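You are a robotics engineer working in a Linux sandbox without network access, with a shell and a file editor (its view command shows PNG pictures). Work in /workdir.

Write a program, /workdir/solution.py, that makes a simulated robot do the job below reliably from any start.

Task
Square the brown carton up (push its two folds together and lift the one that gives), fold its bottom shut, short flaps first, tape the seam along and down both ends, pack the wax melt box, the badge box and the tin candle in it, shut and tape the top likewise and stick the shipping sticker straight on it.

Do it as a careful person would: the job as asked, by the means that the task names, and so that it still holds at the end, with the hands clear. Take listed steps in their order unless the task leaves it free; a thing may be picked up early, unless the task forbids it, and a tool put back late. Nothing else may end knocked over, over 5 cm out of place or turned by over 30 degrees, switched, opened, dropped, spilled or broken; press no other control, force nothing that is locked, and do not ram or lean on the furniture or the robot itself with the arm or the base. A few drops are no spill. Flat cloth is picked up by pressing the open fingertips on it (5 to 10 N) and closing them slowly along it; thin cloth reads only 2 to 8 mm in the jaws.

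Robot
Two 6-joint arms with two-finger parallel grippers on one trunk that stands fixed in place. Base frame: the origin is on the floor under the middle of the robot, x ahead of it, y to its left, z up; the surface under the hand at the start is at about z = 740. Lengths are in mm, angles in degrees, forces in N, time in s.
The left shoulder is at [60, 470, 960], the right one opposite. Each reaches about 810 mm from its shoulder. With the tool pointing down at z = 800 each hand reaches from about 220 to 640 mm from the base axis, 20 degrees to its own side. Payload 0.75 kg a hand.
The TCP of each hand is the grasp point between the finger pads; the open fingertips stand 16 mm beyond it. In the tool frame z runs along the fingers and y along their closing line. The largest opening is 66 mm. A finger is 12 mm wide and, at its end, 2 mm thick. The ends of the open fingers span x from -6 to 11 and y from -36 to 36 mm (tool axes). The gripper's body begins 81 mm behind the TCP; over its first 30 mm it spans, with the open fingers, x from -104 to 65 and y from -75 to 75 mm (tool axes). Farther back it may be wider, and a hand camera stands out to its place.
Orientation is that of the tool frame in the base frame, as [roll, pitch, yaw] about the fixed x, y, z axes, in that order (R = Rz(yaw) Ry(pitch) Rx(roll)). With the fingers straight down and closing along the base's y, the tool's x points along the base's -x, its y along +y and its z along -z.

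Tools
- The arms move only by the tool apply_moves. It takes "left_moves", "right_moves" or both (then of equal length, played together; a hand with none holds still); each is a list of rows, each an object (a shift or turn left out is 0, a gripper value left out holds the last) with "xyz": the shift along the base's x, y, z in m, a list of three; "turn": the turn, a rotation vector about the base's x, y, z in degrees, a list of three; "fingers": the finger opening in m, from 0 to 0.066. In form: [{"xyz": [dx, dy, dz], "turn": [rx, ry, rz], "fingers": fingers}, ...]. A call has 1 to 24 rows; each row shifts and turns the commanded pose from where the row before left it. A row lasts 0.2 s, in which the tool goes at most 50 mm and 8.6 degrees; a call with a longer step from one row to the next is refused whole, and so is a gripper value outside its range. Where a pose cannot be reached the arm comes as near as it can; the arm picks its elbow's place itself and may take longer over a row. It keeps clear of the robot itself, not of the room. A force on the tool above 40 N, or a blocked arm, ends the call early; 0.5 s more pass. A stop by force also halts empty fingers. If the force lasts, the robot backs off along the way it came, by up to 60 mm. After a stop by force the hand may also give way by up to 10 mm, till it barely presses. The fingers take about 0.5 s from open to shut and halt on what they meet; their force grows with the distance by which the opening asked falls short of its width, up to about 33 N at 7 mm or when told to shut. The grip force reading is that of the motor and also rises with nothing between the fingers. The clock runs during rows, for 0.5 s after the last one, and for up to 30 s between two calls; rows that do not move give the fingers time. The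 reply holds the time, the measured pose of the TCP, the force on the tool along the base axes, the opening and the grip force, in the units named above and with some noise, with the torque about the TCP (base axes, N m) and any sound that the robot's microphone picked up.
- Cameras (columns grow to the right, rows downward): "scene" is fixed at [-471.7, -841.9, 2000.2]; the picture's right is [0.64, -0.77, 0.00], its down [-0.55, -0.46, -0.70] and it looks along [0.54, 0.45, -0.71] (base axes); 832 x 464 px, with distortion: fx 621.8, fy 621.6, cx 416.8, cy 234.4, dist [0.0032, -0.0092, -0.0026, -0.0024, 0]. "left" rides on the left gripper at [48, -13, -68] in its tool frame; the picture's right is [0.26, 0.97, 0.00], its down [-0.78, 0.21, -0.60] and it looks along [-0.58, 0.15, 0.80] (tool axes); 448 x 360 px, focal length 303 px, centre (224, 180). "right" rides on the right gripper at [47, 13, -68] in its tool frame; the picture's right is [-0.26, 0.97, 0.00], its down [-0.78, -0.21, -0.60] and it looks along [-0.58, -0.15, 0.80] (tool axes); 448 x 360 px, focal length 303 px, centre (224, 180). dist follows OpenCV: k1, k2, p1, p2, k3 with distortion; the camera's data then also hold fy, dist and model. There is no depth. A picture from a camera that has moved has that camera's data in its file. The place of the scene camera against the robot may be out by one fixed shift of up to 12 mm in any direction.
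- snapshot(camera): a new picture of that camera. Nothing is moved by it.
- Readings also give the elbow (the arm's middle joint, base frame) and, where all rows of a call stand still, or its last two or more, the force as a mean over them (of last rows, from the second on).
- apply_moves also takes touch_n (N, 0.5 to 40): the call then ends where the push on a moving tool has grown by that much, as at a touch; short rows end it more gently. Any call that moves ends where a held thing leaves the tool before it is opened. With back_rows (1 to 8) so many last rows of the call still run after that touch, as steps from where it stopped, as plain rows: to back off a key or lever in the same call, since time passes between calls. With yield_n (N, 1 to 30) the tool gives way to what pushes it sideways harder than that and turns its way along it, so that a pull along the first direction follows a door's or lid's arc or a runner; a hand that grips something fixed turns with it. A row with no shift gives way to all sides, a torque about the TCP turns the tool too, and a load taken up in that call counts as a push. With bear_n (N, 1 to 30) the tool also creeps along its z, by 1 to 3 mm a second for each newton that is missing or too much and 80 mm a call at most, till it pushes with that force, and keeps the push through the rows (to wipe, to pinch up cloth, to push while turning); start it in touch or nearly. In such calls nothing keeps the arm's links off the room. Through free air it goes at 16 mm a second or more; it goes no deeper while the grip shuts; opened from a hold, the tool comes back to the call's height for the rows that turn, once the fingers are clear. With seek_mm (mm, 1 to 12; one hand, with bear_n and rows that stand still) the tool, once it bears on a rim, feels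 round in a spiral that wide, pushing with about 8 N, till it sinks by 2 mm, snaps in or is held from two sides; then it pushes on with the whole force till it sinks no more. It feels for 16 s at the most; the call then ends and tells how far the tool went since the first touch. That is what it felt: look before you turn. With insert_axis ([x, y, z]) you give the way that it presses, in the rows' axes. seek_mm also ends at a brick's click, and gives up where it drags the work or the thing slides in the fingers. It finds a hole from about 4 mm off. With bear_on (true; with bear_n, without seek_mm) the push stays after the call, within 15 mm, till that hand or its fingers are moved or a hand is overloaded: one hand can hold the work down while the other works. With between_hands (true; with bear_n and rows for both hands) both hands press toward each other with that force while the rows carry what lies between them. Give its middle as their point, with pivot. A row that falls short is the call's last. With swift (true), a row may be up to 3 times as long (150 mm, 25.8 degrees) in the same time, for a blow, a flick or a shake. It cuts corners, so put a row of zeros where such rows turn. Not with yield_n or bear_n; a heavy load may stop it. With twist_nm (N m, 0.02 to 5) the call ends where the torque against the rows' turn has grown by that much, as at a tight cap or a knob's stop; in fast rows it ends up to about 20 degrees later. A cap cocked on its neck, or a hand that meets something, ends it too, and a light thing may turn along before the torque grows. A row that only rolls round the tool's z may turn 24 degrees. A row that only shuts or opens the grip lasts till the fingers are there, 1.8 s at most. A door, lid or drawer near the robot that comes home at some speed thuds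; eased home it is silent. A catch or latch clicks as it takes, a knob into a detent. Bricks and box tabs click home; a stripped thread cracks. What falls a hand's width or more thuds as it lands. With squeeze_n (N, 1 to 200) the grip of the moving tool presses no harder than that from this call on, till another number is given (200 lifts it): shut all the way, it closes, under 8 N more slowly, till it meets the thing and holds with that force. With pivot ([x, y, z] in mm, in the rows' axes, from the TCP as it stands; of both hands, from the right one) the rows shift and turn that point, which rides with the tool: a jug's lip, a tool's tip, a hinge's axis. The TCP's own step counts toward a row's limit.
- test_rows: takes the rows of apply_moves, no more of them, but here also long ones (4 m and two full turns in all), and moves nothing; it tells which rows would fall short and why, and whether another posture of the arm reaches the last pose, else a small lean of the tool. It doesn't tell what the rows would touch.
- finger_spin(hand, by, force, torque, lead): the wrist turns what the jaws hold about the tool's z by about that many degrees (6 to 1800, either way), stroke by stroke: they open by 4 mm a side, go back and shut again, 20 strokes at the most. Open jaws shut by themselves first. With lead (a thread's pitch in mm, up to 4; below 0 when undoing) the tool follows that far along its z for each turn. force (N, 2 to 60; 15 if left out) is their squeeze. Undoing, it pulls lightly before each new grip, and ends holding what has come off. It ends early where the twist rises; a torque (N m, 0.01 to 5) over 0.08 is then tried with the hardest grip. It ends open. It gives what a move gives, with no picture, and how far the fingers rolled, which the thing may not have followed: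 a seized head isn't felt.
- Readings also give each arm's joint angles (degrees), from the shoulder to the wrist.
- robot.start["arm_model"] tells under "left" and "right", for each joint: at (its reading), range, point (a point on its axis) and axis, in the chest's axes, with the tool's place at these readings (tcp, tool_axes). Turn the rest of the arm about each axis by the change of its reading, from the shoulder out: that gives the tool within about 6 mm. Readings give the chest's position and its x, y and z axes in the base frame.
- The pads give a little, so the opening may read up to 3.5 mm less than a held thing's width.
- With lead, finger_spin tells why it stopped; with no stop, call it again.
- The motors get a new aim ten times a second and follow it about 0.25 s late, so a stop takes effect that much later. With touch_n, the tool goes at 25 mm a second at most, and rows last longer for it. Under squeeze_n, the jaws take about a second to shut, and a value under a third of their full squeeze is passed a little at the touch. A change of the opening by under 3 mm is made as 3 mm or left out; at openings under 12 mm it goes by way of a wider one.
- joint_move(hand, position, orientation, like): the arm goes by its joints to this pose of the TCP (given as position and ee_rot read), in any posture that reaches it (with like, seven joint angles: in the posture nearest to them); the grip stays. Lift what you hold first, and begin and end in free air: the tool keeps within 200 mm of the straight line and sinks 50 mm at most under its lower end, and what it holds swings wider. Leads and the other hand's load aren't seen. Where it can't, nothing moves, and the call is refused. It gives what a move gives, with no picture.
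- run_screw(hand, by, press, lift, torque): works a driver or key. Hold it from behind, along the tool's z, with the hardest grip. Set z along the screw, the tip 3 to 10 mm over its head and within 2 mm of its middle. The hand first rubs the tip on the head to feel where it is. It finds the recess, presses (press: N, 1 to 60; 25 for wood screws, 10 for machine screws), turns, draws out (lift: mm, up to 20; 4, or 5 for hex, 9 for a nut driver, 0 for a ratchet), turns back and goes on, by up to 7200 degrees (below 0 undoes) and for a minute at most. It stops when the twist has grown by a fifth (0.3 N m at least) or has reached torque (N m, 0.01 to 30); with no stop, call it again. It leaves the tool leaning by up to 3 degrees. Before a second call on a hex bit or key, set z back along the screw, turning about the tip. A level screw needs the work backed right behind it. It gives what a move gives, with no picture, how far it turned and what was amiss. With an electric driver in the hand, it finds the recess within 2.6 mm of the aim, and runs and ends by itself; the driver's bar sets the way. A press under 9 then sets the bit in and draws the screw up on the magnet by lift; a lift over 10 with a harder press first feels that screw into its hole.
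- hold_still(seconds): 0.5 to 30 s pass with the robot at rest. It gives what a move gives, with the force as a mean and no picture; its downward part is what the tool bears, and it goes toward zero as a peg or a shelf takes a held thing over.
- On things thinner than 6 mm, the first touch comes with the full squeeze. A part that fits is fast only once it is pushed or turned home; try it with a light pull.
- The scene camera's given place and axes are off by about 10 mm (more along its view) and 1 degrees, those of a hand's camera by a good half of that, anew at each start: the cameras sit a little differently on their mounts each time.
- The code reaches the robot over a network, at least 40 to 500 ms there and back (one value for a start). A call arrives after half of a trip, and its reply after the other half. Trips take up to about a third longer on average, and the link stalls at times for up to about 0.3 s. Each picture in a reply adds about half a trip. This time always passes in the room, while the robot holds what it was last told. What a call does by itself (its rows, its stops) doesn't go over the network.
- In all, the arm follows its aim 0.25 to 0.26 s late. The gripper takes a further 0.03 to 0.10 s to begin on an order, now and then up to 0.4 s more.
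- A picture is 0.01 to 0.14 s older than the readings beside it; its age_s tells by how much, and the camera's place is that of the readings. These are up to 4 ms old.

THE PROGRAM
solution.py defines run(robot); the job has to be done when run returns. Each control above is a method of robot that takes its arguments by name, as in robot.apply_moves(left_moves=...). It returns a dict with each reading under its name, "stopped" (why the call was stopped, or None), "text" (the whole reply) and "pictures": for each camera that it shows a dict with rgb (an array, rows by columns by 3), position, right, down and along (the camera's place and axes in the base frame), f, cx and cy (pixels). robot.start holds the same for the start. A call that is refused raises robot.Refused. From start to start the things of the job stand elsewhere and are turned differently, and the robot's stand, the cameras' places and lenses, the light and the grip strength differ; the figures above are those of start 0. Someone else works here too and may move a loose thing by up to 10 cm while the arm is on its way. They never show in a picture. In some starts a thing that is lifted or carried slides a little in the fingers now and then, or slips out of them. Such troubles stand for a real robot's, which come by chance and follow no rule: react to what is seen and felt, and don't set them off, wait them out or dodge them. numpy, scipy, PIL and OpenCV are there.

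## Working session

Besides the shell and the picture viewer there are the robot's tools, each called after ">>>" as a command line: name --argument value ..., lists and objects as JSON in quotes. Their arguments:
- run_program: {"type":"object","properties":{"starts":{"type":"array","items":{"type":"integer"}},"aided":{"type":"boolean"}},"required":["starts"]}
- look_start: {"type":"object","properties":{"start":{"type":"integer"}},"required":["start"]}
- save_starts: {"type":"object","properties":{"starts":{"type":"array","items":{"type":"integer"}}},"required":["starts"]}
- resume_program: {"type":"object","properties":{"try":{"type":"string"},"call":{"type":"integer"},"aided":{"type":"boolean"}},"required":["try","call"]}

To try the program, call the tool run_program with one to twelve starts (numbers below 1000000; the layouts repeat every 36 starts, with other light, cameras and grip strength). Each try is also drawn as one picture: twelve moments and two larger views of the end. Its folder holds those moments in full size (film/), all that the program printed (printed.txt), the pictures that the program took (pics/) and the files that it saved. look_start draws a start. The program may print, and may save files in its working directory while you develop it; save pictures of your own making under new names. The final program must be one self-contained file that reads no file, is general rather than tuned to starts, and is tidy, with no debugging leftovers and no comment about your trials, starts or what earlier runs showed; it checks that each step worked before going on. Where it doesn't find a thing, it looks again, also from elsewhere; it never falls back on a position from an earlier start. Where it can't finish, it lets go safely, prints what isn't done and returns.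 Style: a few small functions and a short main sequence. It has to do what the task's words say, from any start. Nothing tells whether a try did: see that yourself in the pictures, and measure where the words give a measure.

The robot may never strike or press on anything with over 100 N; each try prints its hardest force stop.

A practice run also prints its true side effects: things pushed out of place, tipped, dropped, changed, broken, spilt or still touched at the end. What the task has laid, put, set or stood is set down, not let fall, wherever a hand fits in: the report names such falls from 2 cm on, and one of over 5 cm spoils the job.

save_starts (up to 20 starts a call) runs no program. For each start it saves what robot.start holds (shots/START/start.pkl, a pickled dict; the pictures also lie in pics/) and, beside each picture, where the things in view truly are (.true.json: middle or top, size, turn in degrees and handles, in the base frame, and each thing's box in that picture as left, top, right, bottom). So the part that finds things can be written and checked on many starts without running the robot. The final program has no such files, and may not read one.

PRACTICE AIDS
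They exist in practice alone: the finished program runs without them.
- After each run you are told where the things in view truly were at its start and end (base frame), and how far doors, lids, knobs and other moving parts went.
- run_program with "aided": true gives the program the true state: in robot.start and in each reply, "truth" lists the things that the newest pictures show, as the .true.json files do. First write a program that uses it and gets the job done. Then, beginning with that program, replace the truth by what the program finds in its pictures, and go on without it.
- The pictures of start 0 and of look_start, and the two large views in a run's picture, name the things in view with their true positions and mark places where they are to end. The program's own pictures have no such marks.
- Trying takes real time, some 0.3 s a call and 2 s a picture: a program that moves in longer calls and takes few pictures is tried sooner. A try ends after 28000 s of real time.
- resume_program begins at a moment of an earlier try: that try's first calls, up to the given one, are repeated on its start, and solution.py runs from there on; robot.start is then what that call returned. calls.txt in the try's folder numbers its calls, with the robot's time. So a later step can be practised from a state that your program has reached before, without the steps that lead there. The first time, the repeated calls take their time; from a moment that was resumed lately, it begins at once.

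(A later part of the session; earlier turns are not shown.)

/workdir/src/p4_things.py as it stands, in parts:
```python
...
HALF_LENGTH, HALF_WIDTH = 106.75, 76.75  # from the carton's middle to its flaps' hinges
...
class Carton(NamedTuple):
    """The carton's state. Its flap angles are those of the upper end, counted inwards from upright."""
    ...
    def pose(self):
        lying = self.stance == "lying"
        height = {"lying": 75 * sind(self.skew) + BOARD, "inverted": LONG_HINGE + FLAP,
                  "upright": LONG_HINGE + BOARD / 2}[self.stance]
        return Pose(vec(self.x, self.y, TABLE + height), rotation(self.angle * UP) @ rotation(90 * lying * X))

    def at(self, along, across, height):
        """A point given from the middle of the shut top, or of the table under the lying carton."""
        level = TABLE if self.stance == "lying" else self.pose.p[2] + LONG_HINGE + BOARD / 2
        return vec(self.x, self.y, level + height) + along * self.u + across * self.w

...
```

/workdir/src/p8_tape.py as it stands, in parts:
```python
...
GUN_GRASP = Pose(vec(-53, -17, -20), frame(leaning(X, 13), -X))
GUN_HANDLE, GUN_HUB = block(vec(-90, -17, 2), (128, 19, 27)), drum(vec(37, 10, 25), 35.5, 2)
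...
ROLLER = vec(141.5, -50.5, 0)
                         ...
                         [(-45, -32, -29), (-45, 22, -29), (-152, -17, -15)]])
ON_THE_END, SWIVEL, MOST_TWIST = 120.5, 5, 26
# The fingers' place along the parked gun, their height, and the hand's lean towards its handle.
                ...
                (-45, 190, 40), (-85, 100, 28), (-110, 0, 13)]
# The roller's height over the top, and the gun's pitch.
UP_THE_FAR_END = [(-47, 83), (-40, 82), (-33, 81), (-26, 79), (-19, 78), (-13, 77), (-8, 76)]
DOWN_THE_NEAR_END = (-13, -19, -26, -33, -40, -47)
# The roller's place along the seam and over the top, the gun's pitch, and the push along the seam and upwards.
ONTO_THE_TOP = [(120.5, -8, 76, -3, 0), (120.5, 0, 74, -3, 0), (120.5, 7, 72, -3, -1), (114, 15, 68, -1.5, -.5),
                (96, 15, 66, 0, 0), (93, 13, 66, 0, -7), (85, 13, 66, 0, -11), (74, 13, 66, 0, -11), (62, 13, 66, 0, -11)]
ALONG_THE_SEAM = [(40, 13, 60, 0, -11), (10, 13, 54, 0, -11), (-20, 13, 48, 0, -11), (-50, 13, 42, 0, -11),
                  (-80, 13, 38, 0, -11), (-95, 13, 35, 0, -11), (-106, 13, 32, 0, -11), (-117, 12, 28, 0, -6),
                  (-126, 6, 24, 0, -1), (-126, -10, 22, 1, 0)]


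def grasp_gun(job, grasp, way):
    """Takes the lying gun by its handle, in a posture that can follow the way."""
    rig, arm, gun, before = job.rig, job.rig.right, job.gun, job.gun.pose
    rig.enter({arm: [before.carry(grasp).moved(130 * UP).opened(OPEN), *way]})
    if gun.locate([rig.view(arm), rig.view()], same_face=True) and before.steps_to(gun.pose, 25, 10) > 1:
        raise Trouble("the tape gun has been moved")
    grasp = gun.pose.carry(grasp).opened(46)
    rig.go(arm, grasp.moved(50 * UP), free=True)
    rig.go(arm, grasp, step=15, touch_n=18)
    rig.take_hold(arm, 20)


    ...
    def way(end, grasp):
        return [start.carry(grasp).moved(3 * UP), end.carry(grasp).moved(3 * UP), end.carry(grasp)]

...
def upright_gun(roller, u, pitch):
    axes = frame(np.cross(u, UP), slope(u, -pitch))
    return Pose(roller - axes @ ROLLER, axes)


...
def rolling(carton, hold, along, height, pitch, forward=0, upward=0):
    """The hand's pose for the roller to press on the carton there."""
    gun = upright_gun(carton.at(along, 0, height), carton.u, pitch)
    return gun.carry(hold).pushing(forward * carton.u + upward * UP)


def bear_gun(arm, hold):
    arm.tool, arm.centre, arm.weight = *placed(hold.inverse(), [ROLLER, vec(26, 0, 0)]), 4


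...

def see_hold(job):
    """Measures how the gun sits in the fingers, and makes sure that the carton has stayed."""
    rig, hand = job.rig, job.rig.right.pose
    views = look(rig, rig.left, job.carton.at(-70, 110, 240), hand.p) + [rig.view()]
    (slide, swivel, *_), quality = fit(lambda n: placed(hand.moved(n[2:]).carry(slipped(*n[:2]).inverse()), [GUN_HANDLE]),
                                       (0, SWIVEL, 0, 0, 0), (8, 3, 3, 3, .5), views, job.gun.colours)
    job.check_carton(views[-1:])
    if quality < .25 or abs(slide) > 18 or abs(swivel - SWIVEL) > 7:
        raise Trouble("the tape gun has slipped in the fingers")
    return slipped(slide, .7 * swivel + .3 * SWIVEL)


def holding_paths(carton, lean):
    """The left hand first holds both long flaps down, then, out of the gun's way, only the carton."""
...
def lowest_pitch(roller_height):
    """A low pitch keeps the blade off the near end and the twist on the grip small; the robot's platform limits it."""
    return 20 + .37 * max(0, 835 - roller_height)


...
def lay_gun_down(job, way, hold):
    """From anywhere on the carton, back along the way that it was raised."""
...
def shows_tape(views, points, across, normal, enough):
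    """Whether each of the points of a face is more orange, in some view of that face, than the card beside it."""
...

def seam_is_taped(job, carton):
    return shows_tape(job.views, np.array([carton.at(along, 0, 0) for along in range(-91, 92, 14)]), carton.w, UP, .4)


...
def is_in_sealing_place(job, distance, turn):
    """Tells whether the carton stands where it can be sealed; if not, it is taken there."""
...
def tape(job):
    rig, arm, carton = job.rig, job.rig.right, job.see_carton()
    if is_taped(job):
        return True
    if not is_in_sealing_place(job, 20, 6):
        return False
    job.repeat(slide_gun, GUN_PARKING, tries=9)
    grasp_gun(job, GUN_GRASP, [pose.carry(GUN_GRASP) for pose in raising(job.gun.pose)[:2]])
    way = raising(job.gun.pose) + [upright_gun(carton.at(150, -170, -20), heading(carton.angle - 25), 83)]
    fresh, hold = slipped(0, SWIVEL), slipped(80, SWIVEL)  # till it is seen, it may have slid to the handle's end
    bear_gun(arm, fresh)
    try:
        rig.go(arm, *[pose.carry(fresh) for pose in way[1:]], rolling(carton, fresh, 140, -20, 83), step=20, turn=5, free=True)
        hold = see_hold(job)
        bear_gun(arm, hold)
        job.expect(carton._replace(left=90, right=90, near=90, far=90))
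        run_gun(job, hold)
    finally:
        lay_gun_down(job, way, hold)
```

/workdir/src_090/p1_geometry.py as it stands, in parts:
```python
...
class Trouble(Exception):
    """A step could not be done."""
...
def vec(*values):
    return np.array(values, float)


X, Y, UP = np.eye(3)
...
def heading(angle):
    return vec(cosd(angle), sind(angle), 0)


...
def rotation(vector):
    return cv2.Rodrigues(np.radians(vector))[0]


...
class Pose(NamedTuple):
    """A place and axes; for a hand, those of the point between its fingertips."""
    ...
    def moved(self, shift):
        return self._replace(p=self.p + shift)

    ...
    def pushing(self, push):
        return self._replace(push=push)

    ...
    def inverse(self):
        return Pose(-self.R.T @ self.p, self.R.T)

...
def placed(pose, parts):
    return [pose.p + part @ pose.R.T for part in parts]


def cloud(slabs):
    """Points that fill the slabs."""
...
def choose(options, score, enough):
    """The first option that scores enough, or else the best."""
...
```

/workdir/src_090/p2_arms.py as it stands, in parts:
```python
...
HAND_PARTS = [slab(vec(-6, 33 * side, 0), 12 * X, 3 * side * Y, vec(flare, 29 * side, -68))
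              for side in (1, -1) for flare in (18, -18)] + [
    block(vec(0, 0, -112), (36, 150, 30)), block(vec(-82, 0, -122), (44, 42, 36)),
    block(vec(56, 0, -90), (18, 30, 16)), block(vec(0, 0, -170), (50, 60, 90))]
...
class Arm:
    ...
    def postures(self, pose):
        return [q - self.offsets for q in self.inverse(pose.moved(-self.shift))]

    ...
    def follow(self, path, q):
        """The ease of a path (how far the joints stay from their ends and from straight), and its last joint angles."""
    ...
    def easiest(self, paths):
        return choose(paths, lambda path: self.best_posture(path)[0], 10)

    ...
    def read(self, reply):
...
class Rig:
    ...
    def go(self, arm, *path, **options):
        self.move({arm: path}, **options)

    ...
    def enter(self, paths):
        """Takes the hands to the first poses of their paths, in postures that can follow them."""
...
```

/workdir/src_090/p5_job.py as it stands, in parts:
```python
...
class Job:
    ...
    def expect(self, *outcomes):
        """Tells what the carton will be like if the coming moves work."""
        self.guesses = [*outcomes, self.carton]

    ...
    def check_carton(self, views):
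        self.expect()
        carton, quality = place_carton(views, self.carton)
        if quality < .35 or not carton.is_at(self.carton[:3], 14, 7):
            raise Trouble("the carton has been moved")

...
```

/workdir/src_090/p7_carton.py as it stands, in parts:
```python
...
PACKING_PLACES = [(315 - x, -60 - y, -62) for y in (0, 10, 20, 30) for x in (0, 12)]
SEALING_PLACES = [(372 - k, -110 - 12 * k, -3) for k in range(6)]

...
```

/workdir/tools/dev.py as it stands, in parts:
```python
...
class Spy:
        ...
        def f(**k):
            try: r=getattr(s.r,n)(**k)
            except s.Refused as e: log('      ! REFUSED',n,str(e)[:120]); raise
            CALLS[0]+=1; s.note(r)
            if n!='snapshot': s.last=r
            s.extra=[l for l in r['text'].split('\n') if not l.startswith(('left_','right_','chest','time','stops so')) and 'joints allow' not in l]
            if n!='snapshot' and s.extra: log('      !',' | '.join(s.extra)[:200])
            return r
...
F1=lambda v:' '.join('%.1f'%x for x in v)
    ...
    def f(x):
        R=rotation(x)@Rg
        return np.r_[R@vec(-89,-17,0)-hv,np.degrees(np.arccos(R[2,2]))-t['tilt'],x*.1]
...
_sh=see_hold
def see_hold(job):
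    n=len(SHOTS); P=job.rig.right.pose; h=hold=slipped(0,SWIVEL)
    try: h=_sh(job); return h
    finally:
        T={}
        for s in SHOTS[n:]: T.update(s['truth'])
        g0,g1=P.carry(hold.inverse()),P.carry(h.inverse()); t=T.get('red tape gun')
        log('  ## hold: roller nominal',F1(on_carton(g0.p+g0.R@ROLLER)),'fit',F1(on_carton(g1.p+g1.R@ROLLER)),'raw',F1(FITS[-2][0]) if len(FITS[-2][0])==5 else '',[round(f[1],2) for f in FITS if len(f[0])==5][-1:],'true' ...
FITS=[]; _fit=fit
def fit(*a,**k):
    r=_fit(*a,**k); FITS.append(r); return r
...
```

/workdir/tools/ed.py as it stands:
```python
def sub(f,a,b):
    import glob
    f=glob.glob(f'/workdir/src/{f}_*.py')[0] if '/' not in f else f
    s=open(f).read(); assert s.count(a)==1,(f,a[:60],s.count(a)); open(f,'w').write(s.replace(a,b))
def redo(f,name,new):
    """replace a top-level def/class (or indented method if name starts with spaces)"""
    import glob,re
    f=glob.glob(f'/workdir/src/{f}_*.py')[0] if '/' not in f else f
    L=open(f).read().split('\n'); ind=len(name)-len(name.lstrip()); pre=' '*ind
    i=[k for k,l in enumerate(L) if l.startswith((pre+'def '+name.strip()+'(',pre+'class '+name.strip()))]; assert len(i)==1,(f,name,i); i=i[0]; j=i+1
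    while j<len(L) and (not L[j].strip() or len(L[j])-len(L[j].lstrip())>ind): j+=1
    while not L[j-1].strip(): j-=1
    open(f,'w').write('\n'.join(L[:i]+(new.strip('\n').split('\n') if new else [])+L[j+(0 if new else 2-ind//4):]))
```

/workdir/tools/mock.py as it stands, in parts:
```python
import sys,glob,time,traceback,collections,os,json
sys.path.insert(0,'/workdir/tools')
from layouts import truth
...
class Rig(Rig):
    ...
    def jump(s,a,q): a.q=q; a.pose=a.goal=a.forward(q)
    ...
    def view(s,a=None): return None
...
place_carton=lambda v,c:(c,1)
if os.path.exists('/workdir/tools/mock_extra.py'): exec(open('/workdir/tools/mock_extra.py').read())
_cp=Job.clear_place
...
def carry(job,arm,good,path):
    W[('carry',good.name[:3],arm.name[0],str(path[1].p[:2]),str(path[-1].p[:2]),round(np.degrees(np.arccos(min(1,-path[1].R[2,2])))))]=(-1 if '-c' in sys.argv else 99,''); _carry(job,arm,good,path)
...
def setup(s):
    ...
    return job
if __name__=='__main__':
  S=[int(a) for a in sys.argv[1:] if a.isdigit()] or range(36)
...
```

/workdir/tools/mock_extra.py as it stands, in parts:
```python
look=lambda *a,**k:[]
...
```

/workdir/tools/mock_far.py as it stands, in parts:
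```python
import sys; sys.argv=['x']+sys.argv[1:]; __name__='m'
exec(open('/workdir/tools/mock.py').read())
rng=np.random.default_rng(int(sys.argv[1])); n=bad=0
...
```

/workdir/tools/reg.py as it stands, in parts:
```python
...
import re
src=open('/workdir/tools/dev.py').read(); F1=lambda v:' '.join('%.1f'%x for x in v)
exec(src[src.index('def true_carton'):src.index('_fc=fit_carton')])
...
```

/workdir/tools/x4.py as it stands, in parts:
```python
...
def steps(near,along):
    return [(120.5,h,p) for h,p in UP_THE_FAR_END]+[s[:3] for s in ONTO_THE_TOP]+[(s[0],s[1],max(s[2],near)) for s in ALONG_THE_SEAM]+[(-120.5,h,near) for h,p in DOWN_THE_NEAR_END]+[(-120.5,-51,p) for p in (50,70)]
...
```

```bash
cd /workdir
python3 - <<'E'
exec(open('tools/ed.py').read())
s=open('src/p8_tape.py').read()
i=s.index("# The roller's height over the top, and the gun's pitch."); j=s.index("def grasp_gun")
s=s[:i]+'''# The roller's height over the top, and the gun's pitch.
UP_THE_FAR_END = [(-46, 83), (-39, 82), (-32, 81), (-25, 79), (-18, 78), (-12, 77), (-7, 76)]
DOWN_THE_NEAR_END = (-13, -19, -26, -33, -40, -46)
# The roller's place along the seam and over the top, the gun's pitch, the push forwards and upwards, and the twist.
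ONTO_THE_TOP = [(122, -7, 76, -3), (120.5, 0, 74, -3), (120.5, 7, 72, -3, -1), (114, 15, 68, -1.5, -.5), (96, 15, 66),
                (93, 13, 66, 0, -7), (85, 13, 66, 0, -11), (74, 12, 66, 0, -11, -2), (62, 12, 65, 0, -11, -4)]
ALONG_THE_SEAM = [(40, 12, 60, 0, -11, -6), (10, 12, 54, 0, -10, -8), (-20, 12, 48, 0, -9, -9), (-50, 12, 42, 0, -8, -10),
                  (-80, 12, 38, 0, -7, -10), (-94, 12, 35, 0, -7, -10), (-104, 12, 33, 0, -7, -10),
                  (-108, 14, 32, 0, -2), (-118, 14, 28), (-128, 6, 24), (-128, -8, 22)]


'''+s[j:]
s=s.replace("ON_THE_END, SWIVEL, MOST_TWIST = 120.5, 5, 26","SWIVEL = 6")
open('src/p8_tape.py','w').write(s)
redo('p8','rolling','')
redo('p8','slipped','''
def slipped(slide, swivel, twist=0):
    """The hand's pose on the gun, which always swivels a little under its weight."""
    return Pose(GUN_GRASP.p - slide * X, rotation(twist * UP) @ rotation(-swivel * Y) @ GUN_GRASP.R)
''')
redo('p8','see_hold','''
def see_hold(job):
    """Measures how the gun sits in the fingers, and makes sure that the carton has stayed."""
    rig, hand = job.rig, job.rig.right.pose
    views = look(rig, rig.left, job.carton.at(-70, 110, 240), hand.p) + [rig.view()]
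    (slide, swivel, *_), quality = fit(lambda n: placed(hand.moved(n[2:]).carry(slipped(*n[:2]).inverse()), [GUN_HANDLE]),
                                       (0, SWIVEL, 0, 0, 0), (8, 4, 3, 3, .5), views, job.gun.colours)
    job.check_carton(views[-1:])
    if quality < .25 or abs(slide) > 18 or abs(swivel - SWIVEL) > 10:
        raise Trouble("the tape gun has slipped in the fingers")
    return slide, swivel
''')
redo('p8','run_gun','''
class Roller:
    """The roller of the gun in the right hand. Tape that sticks under it is heard ripping off the roll.

    The handle gives way in the fingers under a few newtons, so the roller is pressed on by twisting the hand on it.
    """

    def __init__(self, job, slide, swivel):
        self.rig, self.arm, self.carton = job.rig, job.rig.right, job.carton
        self.slide, self.swivel, self.trim = slide, swivel, 0

    def place(self, twist):
        gun = self.arm.pose.carry(slipped(self.slide, self.swivel, twist).inverse())
        return (gun.p + gun.R @ ROLLER - self.carton.at(0, 0, 0)) @ self.carton.pose.R

    def roll(self, along, height, pitch, forward=0, upward=0, twist=0, side=0):
        hold, u = slipped(self.slide, self.swivel, twist), self.carton.u
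        gun = upright_gun(self.carton.at(along, side + self.trim, height), u, pitch)
        bear_gun(self.arm, hold)
        self.rig.go(self.arm, gun.carry(hold).pushing(forward * u + upward * UP), step=5, turn=3)
        self.trim = np.clip(self.trim + .6 * (side - self.place(twist)[1]), -12, 12)

    def creep(self, twist):
        """Allows for how far the gun creeps in the fingers under such a twist."""
        self.slide += abs(twist) / 4
        self.swivel += abs(twist) / 14

    def roll_over_end(self, inward, steps):
        """Twists till the tape sticks, and rolls on; once more to either side, if too little sticks. Gives the last step.

        The fingers' opening shows the true twist, and with it where the roller meets the wall.
        """
        rig, arm, along = self.rig, self.arm, -124 * inward
        rig.heard = ""
        for side in (0, -8, 8):
            twist, push, rips = 0, 2.5, rig.heard.count("rip")
            self.roll(along - 5 * inward, *steps[0], side=side)
            for height, pitch in [steps[0]] * 6 + steps[1:]:
                at_first = height == steps[0][0]
                if at_first and rig.heard.count("rip") > rips:
                    continue
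                twist += inward * (3 if at_first else 1.2)
                step = along, height, pitch, inward * push, 0, twist, side
                self.roll(*step)
                along += .6 * (self.place(inward * (2 + 3.3 * (arm.opening - 21.7)))[0] - along)
                push = np.clip(push + .2 * inward * arm.lag @ self.carton.u, 2, 8)
            self.creep(twist)
            if rig.heard.count("rip") >= 2:
                break
        return step

    def cut(self, along, height, pitch, *pressing):
        self.rig.heard = ""
        for tilted in np.arange(max(pitch, 32) + 6, 64, 6):
            if "snap" not in self.rig.heard:
                self.roll(along, height, tilted, *pressing)


def run_gun(job, roller):
    """Rolls the tape up the far end, along the seam and down the near end, and tilts the gun there till it cuts."""
    rig, left, carton = job.rig, job.rig.left, job.carton
    holding = left.easiest(holding_paths(carton, lean) for lean in (40, 45, 50))
    rig.enter({left: holding})
    rig.go(left, holding[1], free=True)
    rig.go(left, *holding[2:4], step=8)
    roller.roll(136, *UP_THE_FAR_END[0])
    twist = roller.roll_over_end(-1, UP_THE_FAR_END)[5]
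    if "rip" not in rig.heard:
        raise Trouble("the tape did not stick to the far end")
    for step in ONTO_THE_TOP:
        roller.roll(*step)
    rig.go(left, *holding[4:8], step=25)
    rig.go(left, *holding[8:], step=8)
    for step in ALONG_THE_SEAM:
        roller.roll(*step)
    roller.swivel += abs(twist) / 14
    near_end = [(height, lowest_pitch(carton.at(0, 0, height)[2])) for height in DOWN_THE_NEAR_END]
    roller.cut(*roller.roll_over_end(1, near_end))
''')
redo('p8','is_taped','''
def end_is_taped(job, arm, side, eye):
    carton = job.carton
    points = np.array([carton.at(side * (HALF_LENGTH + 2), 0, -down) for down in (16, 26, 36)])
    views = job.views + look(job.rig, arm, carton.at(*eye), points[1])
    return shows_tape(views, points, carton.w, side * carton.u, .1).all()


def is_taped(job):
    """Whether the pictures show tape all along the seam and down both ends."""
    carton, (left, right) = job.carton, job.rig.arms
    return (min(carton.left, carton.right) > 80 and seam_is_taped(job, carton).all()
            and end_is_taped(job, left, -1, (-225, 70, 160)) and end_is_taped(job, right, 1, (205, -80, 165)))
''')
sub('p8','''        rig.go(arm, *[pose.carry(fresh) for pose in way[1:]], rolling(carton, fresh, 140, -20, 83), step=20, turn=5, free=True)
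        hold = see_hold(job)
        bear_gun(arm, hold)
        job.expect(carton._replace(left=90, right=90, near=90, far=90))
        run_gun(job, hold)
    finally:
        lay_gun_down(job, way, hold)''','''        rig.go(arm, *[pose.carry(fresh) for pose in [*way[1:], ready]], step=20, turn=5, free=True)
        roller = Roller(job, *see_hold(job))
        hold = slipped(roller.slide + 8, roller.swivel)
        job.expect(carton._replace(left=90, right=90, near=90, far=90))
        run_gun(job, roller)
    finally:
        lay_gun_down(job, way, hold)''')
sub('p8','''    fresh, hold = slipped(0, SWIVEL)''','''    ready = upright_gun(carton.at(140, 0, -20), carton.u, 83)
    fresh, hold = slipped(0, SWIVEL)''')
sub('tools/dev.py','''    n=len(SHOTS); P=job.rig.right.pose; h=hold=slipped(0,SWIVEL)
    try: h=_sh(job); return h''','''    n=len(SHOTS); P=job.rig.right.pose; h=hold=slipped(0,SWIVEL); r=(99,99)
    try: r=_sh(job); h=slipped(*r); return r''')
sub('tools/dev.py',''''raw',F1(FITS[-2][0]) if len(FITS[-2][0])==5 else \'\',''',"'raw',F1(r),")
sub('tools/dev.py',"[round(f[1],2) for f in FITS","[round(float(f[1]),2) for f in FITS")
E
cat tools/mock_extra.py; grep -n "def shows_tape" -B3 -A12 src/p8_tape.py | head -5
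```

```text
look=lambda *a,**k:[]
see_hold=lambda job:slipped(0,SWIVEL)
seam_is_taped=lambda job,c:np.array([job.carton.stance=="inverted"])
is_taped=lambda job:min(job.carton.left,job.carton.right)>80
is_packed=lambda job,good:True
Job.find=lambda s,t,**k:None
def _see(s):
    if s.guesses: s.carton,s.guesses=s.guesses[0],[]
    return s.carton
Job.see_carton=_see
sticker_on=lambda job:getattr(job,'stuck',None)
_label=label
def label(job):
    p=job.see_carton()[:3]; r=_label(job)
    if job.see_carton()[:3]==p: job.stuck=vec(0,0,0)
    else: W[('label','place',str(np.round(job.carton[:3])))]=(0,'')
    return r
_clasp=clasp
def clasp(job,place,turning=False):
    if not turning: W[('shift','place',str(np.round(place)))]=(0,'')
    _clasp(job,place,turning)
_ps=peel_sticker
def peel_sticker(job):
    g=_ps(job); W[('twist','','')]=(0 if g.p[1] else 1,(g.p[1],np.round(rotvec(g.R)))); return g
_bend=bend
def bend(job,sides,first,last,*a):
    if last<100: return _bend(job,sides,first,last,*a)
    P=job.carton.parts(); tree=cKDTree(np.vstack([p[0]+np.array(list(itertools.product(np.linspace(0,1,70),np.linspace(0,1,25),(0,1))))@(p[[4,2,1]]-p[0]) for p in (P[1],P[7])])); mv=job.rig.move
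    def move(paths,**k):
        for arm,path in paths.items():
            for p in path:
                H=np.vstack([h[0]+np.array(list(itertools.product(*[np.linspace(0,1,14)]*3)))@(h[[4,2,1]]-h[0]) for h in placed(p,HAND_PARTS[4:])])
                note(('short '+job.carton.stance,arm.name[0],'rail'),tree.query(H,distance_upper_bound=40)[0].min())
        mv(paths,**k)
    job.rig.move=move; _bend(job,sides,first,last,*a); job.rig.move=mv
256-    release_gun(job, way[0])
257-
258-
259:def shows_tape(views, points, across, normal, enough):
260-    """Whether each of the points of a face is more orange, in some view of that face, than the card beside it."""
```

```bash
cd /workdir; python3 - <<'E'
exec(open('tools/ed.py').read())
redo('p8','    roll','''
    def roll(self, along, height, pitch, forward=0, upward=0, twist=0):
        hold, u = slipped(self.slide, self.swivel, twist), self.carton.u
        gun = upright_gun(self.carton.at(along, self.side + self.trim, height), u, pitch)
        bear_gun(self.arm, hold)
        self.rig.go(self.arm, gun.carry(hold).pushing(forward * u + upward * UP), step=5, turn=3)
        self.trim = np.clip(self.trim + .6 * (self.side - self.place(twist)[1]), -12, 12)
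''')
redo('p8','    creep','')
redo('p8','    roll_over_end','''
    def roll_over_end(self, inward, steps):
        """Twists till the tape sticks, and rolls on; again to either side, if too little sticks. Gives the last step.

        The fingers' opening shows the true twist, and with it where the roller meets the wall.
        """
        rig, arm, along, rips = self.rig, self.arm, -124 * inward, 0
        for self.side in self.side + vec(0, -8, 8):
            self.roll(along - 5 * inward, *steps[0])
            rig.heard, twist, push = "", 0, 2.5
            for k, (height, pitch) in enumerate(steps[:1] * 5 + steps):
                if 2 <= k < 6 and "rip" in rig.heard:
                    continue
                twist += 3 if k < 6 else 1.2
                step = along, height, pitch, inward * push, 0, inward * twist
                self.roll(*step)
                along += .6 * (self.place(inward * (2 + 3.3 * (arm.opening - 21.7)))[0] - along)
                push = np.clip(push + .2 * inward * arm.lag @ self.carton.u, 2, 8)
            self.slide, self.swivel = self.slide + twist / 4, self.swivel + twist / 10  # the gun creeps in the fingers
            rips += rig.heard.count("rip")
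            if rips > 1:
                break
        if not rips and inward < 0:
            raise Trouble("the tape did not stick to the far end")
        return step
''')
sub('p8',"self.slide, self.swivel, self.trim = slide, swivel, 0","self.slide, self.swivel, self.side, self.trim = slide, swivel, 0, 0")
sub('p8','''    twist = roller.roll_over_end(-1, UP_THE_FAR_END)[5]
    if "rip" not in rig.heard:
        raise Trouble("the tape did not stick to the far end")
''','''    roller.roll_over_end(-1, UP_THE_FAR_END)
''')
sub('p8','''    roller.swivel += abs(twist) / 14
''','''    roller.swivel *= 1.1
''')
sub('tools/mock_extra.py' if False else '/workdir/tools/mock_extra.py',"see_hold=lambda job:slipped(0,SWIVEL)","""see_hold=lambda job:(0,float(os.environ.get('SW',SWIVEL)))
_place=Roller.place
def place(s,tw):
    p=_place(s,tw); p[0]=np.sign(p[0])*124; return p
Roller.place=place""")
E
sed -n '/^class Roller/,/^def run_gun/p' src/p8_tape.py | head -30; RARE=1 SW=12 python3 tools/mock.py 0 8 -v | tr -s ' ' | grep -E 'tape|FAIL|s $|turn_over'; cat > /tmp/t2.py <<'E'
import sys; sys.argv=['x']; sys.path.insert(0,'/workdir/tools')
exec(open('/workdir/tools/mock.py').read().replace("if os.path.exists('/workdir/tools/mock_extra.py')","if 0").split("if __name__")[0])
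job=setup(0); rig=job.rig
for st in ('inverted','upright'):
  for pl in (SEALING_PLACES[0],SEALING_PLACES[-1],(392,-100,3)):
    c=Carton(*pl,stance=st); rig.jump(rig.right,vec(45,15,85,0,80,45)); v=look(rig,rig.right,c.at(205,-80,165),c.at(109,0,-26))
    H=cloud(placed(rig.right.pose,HAND_PARTS)); print(st,pl,len(v),rig.right.q,rig.right.pose.p,H.max(0),H.min(0))
E
python3 /tmp/t2.py
```

```text
class Roller:
    """The roller of the gun in the right hand. Tape that sticks under it is heard ripping off the roll.

    The handle gives way in the fingers under a few newtons, so the roller is pressed on by twisting the hand on it.
    """

    def __init__(self, job, slide, swivel):
        self.rig, self.arm, self.carton = job.rig, job.rig.right, job.carton
        self.slide, self.swivel, self.side, self.trim = slide, swivel, 0, 0

    def place(self, twist):
        gun = self.arm.pose.carry(slipped(self.slide, self.swivel, twist).inverse())
        return (gun.p + gun.R @ ROLLER - self.carton.at(0, 0, 0)) @ self.carton.pose.R

    def roll(self, along, height, pitch, forward=0, upward=0, twist=0):
        hold, u = slipped(self.slide, self.swivel, twist), self.carton.u
        gun = upright_gun(self.carton.at(along, self.side + self.trim, height), u, pitch)
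        bear_gun(self.arm, hold)
        self.rig.go(self.arm, gun.carry(hold).pushing(forward * u + upward * UP), step=5, turn=3)
        self.trim = np.clip(self.trim + .6 * (self.side - self.place(twist)[1]), -12, 12)

    def roll_over_end(self, inward, steps):
        """Twists till the tape sticks, and rolls on; again to either side, if too little sticks. Gives the last step.

        The fingers' opening shows the true twist, and with it where the roller meets the wall.
        """
        rig, arm, along, rips = self.rig, self.arm, -124 * inward, 0
        for self.side in self.side + vec(0, -8, 8):
            self.roll(along - 5 * inward, *steps[0])
            rig.heard, twist, push = "", 0, 2.5
0 5s 
 tape r ease -24 (([ 63., -82., 1007.]), ([ 98., -9., 156., 199., 57., -80.])) 
 tape r platform 17 [ 68. -82. 937.] 
 tape l ease 21 (([339., 22., 890.]), ([ 66., 20., 104., -46., 29., 69.])) 
 turn_over carton feeder 27 [ 330 -130 2] 
 turn_over place [ 330 -130 2] 0 
 turn_over l ease 19 (([327., -51., 791.]), ([ 50., 51., 103., -45., -58., 19.])) 
 turn_over r ease 13 (([ 333., -209., 866.]), ([ 10., 28., 134., -86., -76., -162.])) 
 turn_over l feeder 27 
 tape l feeder 38 
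8 6s 
 tape r ease -23 (([ 62., -134., 1006.]), ([ 99., -18., 166., 198., 58., -79.])) 
 tape r platform 14 [ 69. -134. 936.] 
 tape l ease 14 (([ 327., -168., 850.]), ([ 76., 56., 49., -41., 47., 64.])) 
 turn_over carton feeder 17 [ 330 -170 2] 
 turn_over place [ 330 -170 2] 0 
 turn_over l ease 17 (([327., -91., 794.]), ([ 53., 53., 95., -44., -53., 22.])) 
 turn_over r ease 14 (([ 362., -269., 866.]), ([ -2., 28., 133., -93., -78., -161.])) 
 turn_over l feeder 17 
 tape l feeder 37 
inverted (372, -110, -3) 1 [ 14.  50.  39.  60. 100.  94.] [ 533. -164. 1002.] [ 650. -149. 1136.] [ 496. -356.  963.]
inverted (367, -170, -3) 1 [  8.  35.  64.  54.  90. 100.] [ 528. -224. 1002.] [ 629. -219. 1154.] [ 472. -410.  977.]
inverted (392, -100, 3) 1 [ 18.  46.  41.  48.  87. 130.] [ 558. -137. 1002.] [ 650. -126. 1174.] [ 496. -316.  984.]
upright (372, -110, -3) 1 [15. 43. 64. 56. 80. 97.] [ 533. -164.  929.] [ 634. -159. 1081.] [ 477. -350.  904.]
upright (367, -170, -3) 1 [ 8. 39. 71. 55. 83. 91.] [ 528. -224.  929.] [ 629. -219. 1081.] [ 472. -410.  904.]
upright (392, -100, 3) 1 [ 17.  57.  36.  55.  91. 106.] [ 558. -137.  929.] [ 668. -128. 1081.] [ 512. -321.  904.]
```

```bash
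cd /workdir; cat > /tmp/t2.py <<'E'
import sys; sys.argv=['x']; sys.path.insert(0,'/workdir/tools')
exec(open('/workdir/tools/mock.py').read().replace("if os.path.exists('/workdir/tools/mock_extra.py')","if 0").split("if __name__")[0])
job=setup(0); rig=job.rig; a=rig.right
for st in ('inverted','upright'):
  for pl in (SEALING_PLACES[0],SEALING_PLACES[-1],(372,-110,3),(372,-110,-9)):
    c=Carton(*pl,stance=st); out=[]
    for sw in (0,3,6,9,12):
      r=[]
      for al,h,p,tw in ((-124,-13,20,18),(-124,-46,lowest_pitch(c.at(0,0,-46)[2]),6),(-124,-46,lowest_pitch(c.at(0,0,-46)[2]),24),(-124,-46,50,20),(-124,-46,62,20)):
        P=upright_gun(c.at(al,0,h),c.u,p).carry(slipped(5,sw,tw)); q=[q for q in a.postures(P) if q[4]>0][0]; r.append(f'{q[3]%360:.0f}')
      out.append(f'sw{sw}: '+' '.join(r))
    print(st[:3],pl,' | '.join(out),q)
E
python3 /tmp/t2.py; grep -E "_move2 r" runs/091_start34/log.txt | sed -n '30,52p' | sed 's/.*roller//' | cut -c1-80
```

```text
inv (372, -110, -3) sw0: 151 155 153 135 130 | sw3: 158 161 159 139 132 | sw6: 165 167 166 142 134 | sw9: 173 173 173 147 136 | sw12: 180 180 180 151 138 [ 56. -13. 146. 138.  52. -19.]
inv (367, -170, -3) sw0: 146 150 148 126 121 | sw3: 154 158 156 129 123 | sw6: 163 165 164 132 124 | sw9: 172 173 173 136 125 | sw12: 182 182 182 141 126 [ 46. -24. 155. 126.  56. -10.]
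inv (372, -110, 3) sw0: 136 140 138 123 120 | sw3: 142 146 144 125 121 | sw6: 149 152 151 128 122 | sw9: 156 159 158 131 123 | sw12: 164 165 165 135 124 [ 48. -14. 147. 124.  59. -11.]
inv (372, -110, -9) sw0: 165 167 166 148 142 | sw3: 172 173 172 152 145 | sw6: 179 179 179 157 147 | sw9: 186 186 185 162 151 | sw12: 193 192 192 168 154 [ 63. -12. 144. 154.  47. -29.]
upr (372, -110, -3) sw0: 154 150 147 138 133 | sw3: 161 155 153 143 136 | sw6: 167 160 159 147 139 | sw9: 173 166 165 152 142 | sw12: 180 172 171 157 146 [ 56.   3. 150. 146.  68. -33.]
upr (367, -170, -3) sw0: 149 142 139 129 123 | sw3: 157 148 146 133 126 | sw6: 165 155 153 138 129 | sw9: 173 162 161 143 132 | sw12: 182 169 169 149 136 [ 46.  -4. 160. 136.  73. -32.]
upr (372, -110, 3) sw0: 140 135 132 125 122 | sw3: 146 140 138 129 124 | sw6: 152 145 144 133 127 | sw9: 159 151 150 137 129 | sw12: 166 157 156 142 132 [ 48.   2. 151. 132.  72. -29.]
upr (372, -110, -9) sw0: 167 163 160 151 145 | sw3: 173 168 166 156 149 | sw6: 179 173 172 160 152 | sw9: 185 178 178 165 156 | sw12: 191 184 184 171 160 [ 63.   4. 149. 160.  65. -39.]
 -48 0 4 op 22.7 q 51 -11 141 131 56 -10
 -77 1 3 op 22.7 q 60 -13 146 141 54 -22
 -92 0 2 op 22.7 q 65 -13 148 149 53 -30
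 -107 -2 2 op 22.7 q 70 -14 149 155 51 -35
 -115 4 7 op 22.2 q 75 -12 150 161 53 -45
 -129 4 1 op 21.8 q 80 -10 152 168 57 -53
 -126 3 -13 op 21.8 q 81 -5 154 170 63 -58
 -122 1 -18 op 23.1 q 80 -3 154 169 66 -62
 -123 0 -19 op 23.8 q 80 -3 155 169 65 -65
 -125 0 -21 op 24.2 q 80 -3 155 169 65 -67
 -128 1 -23 op 24.9 q 80 -3 155 168 65 -69
 -129 0 -24 op 25.7 q 81 -4 155 169 64 -72
 -131 1 -29 op 26.0 q 81 -3 155 169 65 -74
 -132 1 -36 op 26.4 q 81 -1 155 169 68 -75
 -129 0 -44 op 26.6 q 81 2 155 169 70 -78
 -127 -1 -51 op 26.6 q 81 4 156 170 72 -80
 -127 -1 -58 op 26.6 q 80 5 156 170 74 -81
 -122 -2 -51 op 26.6 q 71 -4 153 159 64 -59
 -114 -3 -47 op 26.6 q 67 -6 152 154 62 -49
 -109 -1 -45 op 26.6 q 64 -7 150 151 61 -39
 -110 0 -45 op 26.6 q 60 -8 148 147 61 -27
 -108 -1 -45 op 26.6 q 57 -8 147 143 60 -17
 -109 1 -45 op 25.5 q 54 -8 145 140 61 -7
```

```bash
cd /workdir; python3 - <<'E'
exec(open('tools/ed.py').read())
redo('p8','    roll','''
    def roll(self, along, height, pitch, forward=0, upward=0, twist=0):
        """Takes the roller there, with the gun in line with the seam as far as the wrist allows."""
        arm, carton, hold = self.arm, self.carton, slipped(self.slide, self.swivel, twist)
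        point = carton.at(along, self.side + self.trim, height)
        poses = (upright_gun(point, heading(carton.angle + yaw), pitch).carry(hold) for yaw in range(15))
        pose = choose(poses, lambda pose: arm.follow([pose], arm.q)[0], 5)
        bear_gun(arm, hold)
        self.rig.go(arm, pose.pushing(forward * carton.u + upward * UP), step=5, turn=3)
        self.trim = np.clip(self.trim + .6 * (self.side - self.place(twist)[1]), -12, 12)
''')
sub('p7',"(372 - k, -110 - 12 * k, -3)","(370 - k, -110 - 12 * k, -1)")
sub('p8',"is_in_sealing_place(job, 20, 6)","is_in_sealing_place(job, 18, 5)")
E
(RARE=1 SW=12 python3 tools/mock.py 0 8 -v | tr -s ' ' | grep -E 'tape|FAIL|s $') ; tools/mockall | grep -v ' place ' | grep -v twist | cut -c1-130
```

```text
0 5s 
 tape r ease 5 (([ 71., -100., 985.]), ([ 83., -4., 161., 170., 68., -76.])) 
 tape r platform 14 [ 71. -103. 935.] 
 tape l ease 23 (([332., 21., 890.]), ([ 68., 20., 104., -48., 31., 73.])) 
8 6s 
 tape r ease 1 (([ 57., -181., 975.]), ([ 84., -13., 177., 171., 73., -80.])) 
 tape r platform 13 [ 67. -160. 934.] 
 tape l ease 12 (([ 325., -169., 985.]), ([ 77., 50., 37., -40., 61., 56.])) 
0 4s 
3 7s 
 park l feeder 4 
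 open_out l ease 1 (([ 328, -139, 972]), ([ 62, 52, 26, 13, 75, 154])) 
 label l feeder 7 
6 5s 
7 5s 
8 6s 
 park l feeder 9 
 square_up l ease 0 (([ 340, -176, 744]), ([ 62, 70, 37, 24, 43, -132])) 
9 6s 
13 5s 
20 5s 
23 6s 
 park r feeder 3 
24 7s 
 park l feeder 3 
25 4s 
30 5s 
 slide_flat r ease 2 (([426, -3, 831]), ([ 52, 62, 27, 0, 90, -36]))
```

```bash
cd /workdir; grep -n "paint(" src/*.py | cut -c1-190
```

```text
src/p4_things.py:29:def paint(view):
src/p4_things.py:42:    layers = paint(view)
src/p4_things.py:281:        return sum((lambda light: light.min() - np.median(light))(sample(paint(view)["light"], view.project(lines)).mean(1))
src/p5_job.py:51:            arm.finger_mask = np.float32(cv2.blur(np.min([paint(view)["dark"] for view in own], axis=0), (7, 7)) > .15)
src/p6_goods.py:109:    shown = cv2.medianBlur(sum(paint(view)[name] for name in good.colours), 5) > .5
src/p8_tape.py:259:        warmth = [sample(paint(view)["warmth"], view.project(points + off * across), np.nan) for off in (-10, 10, -46, 46)]
```

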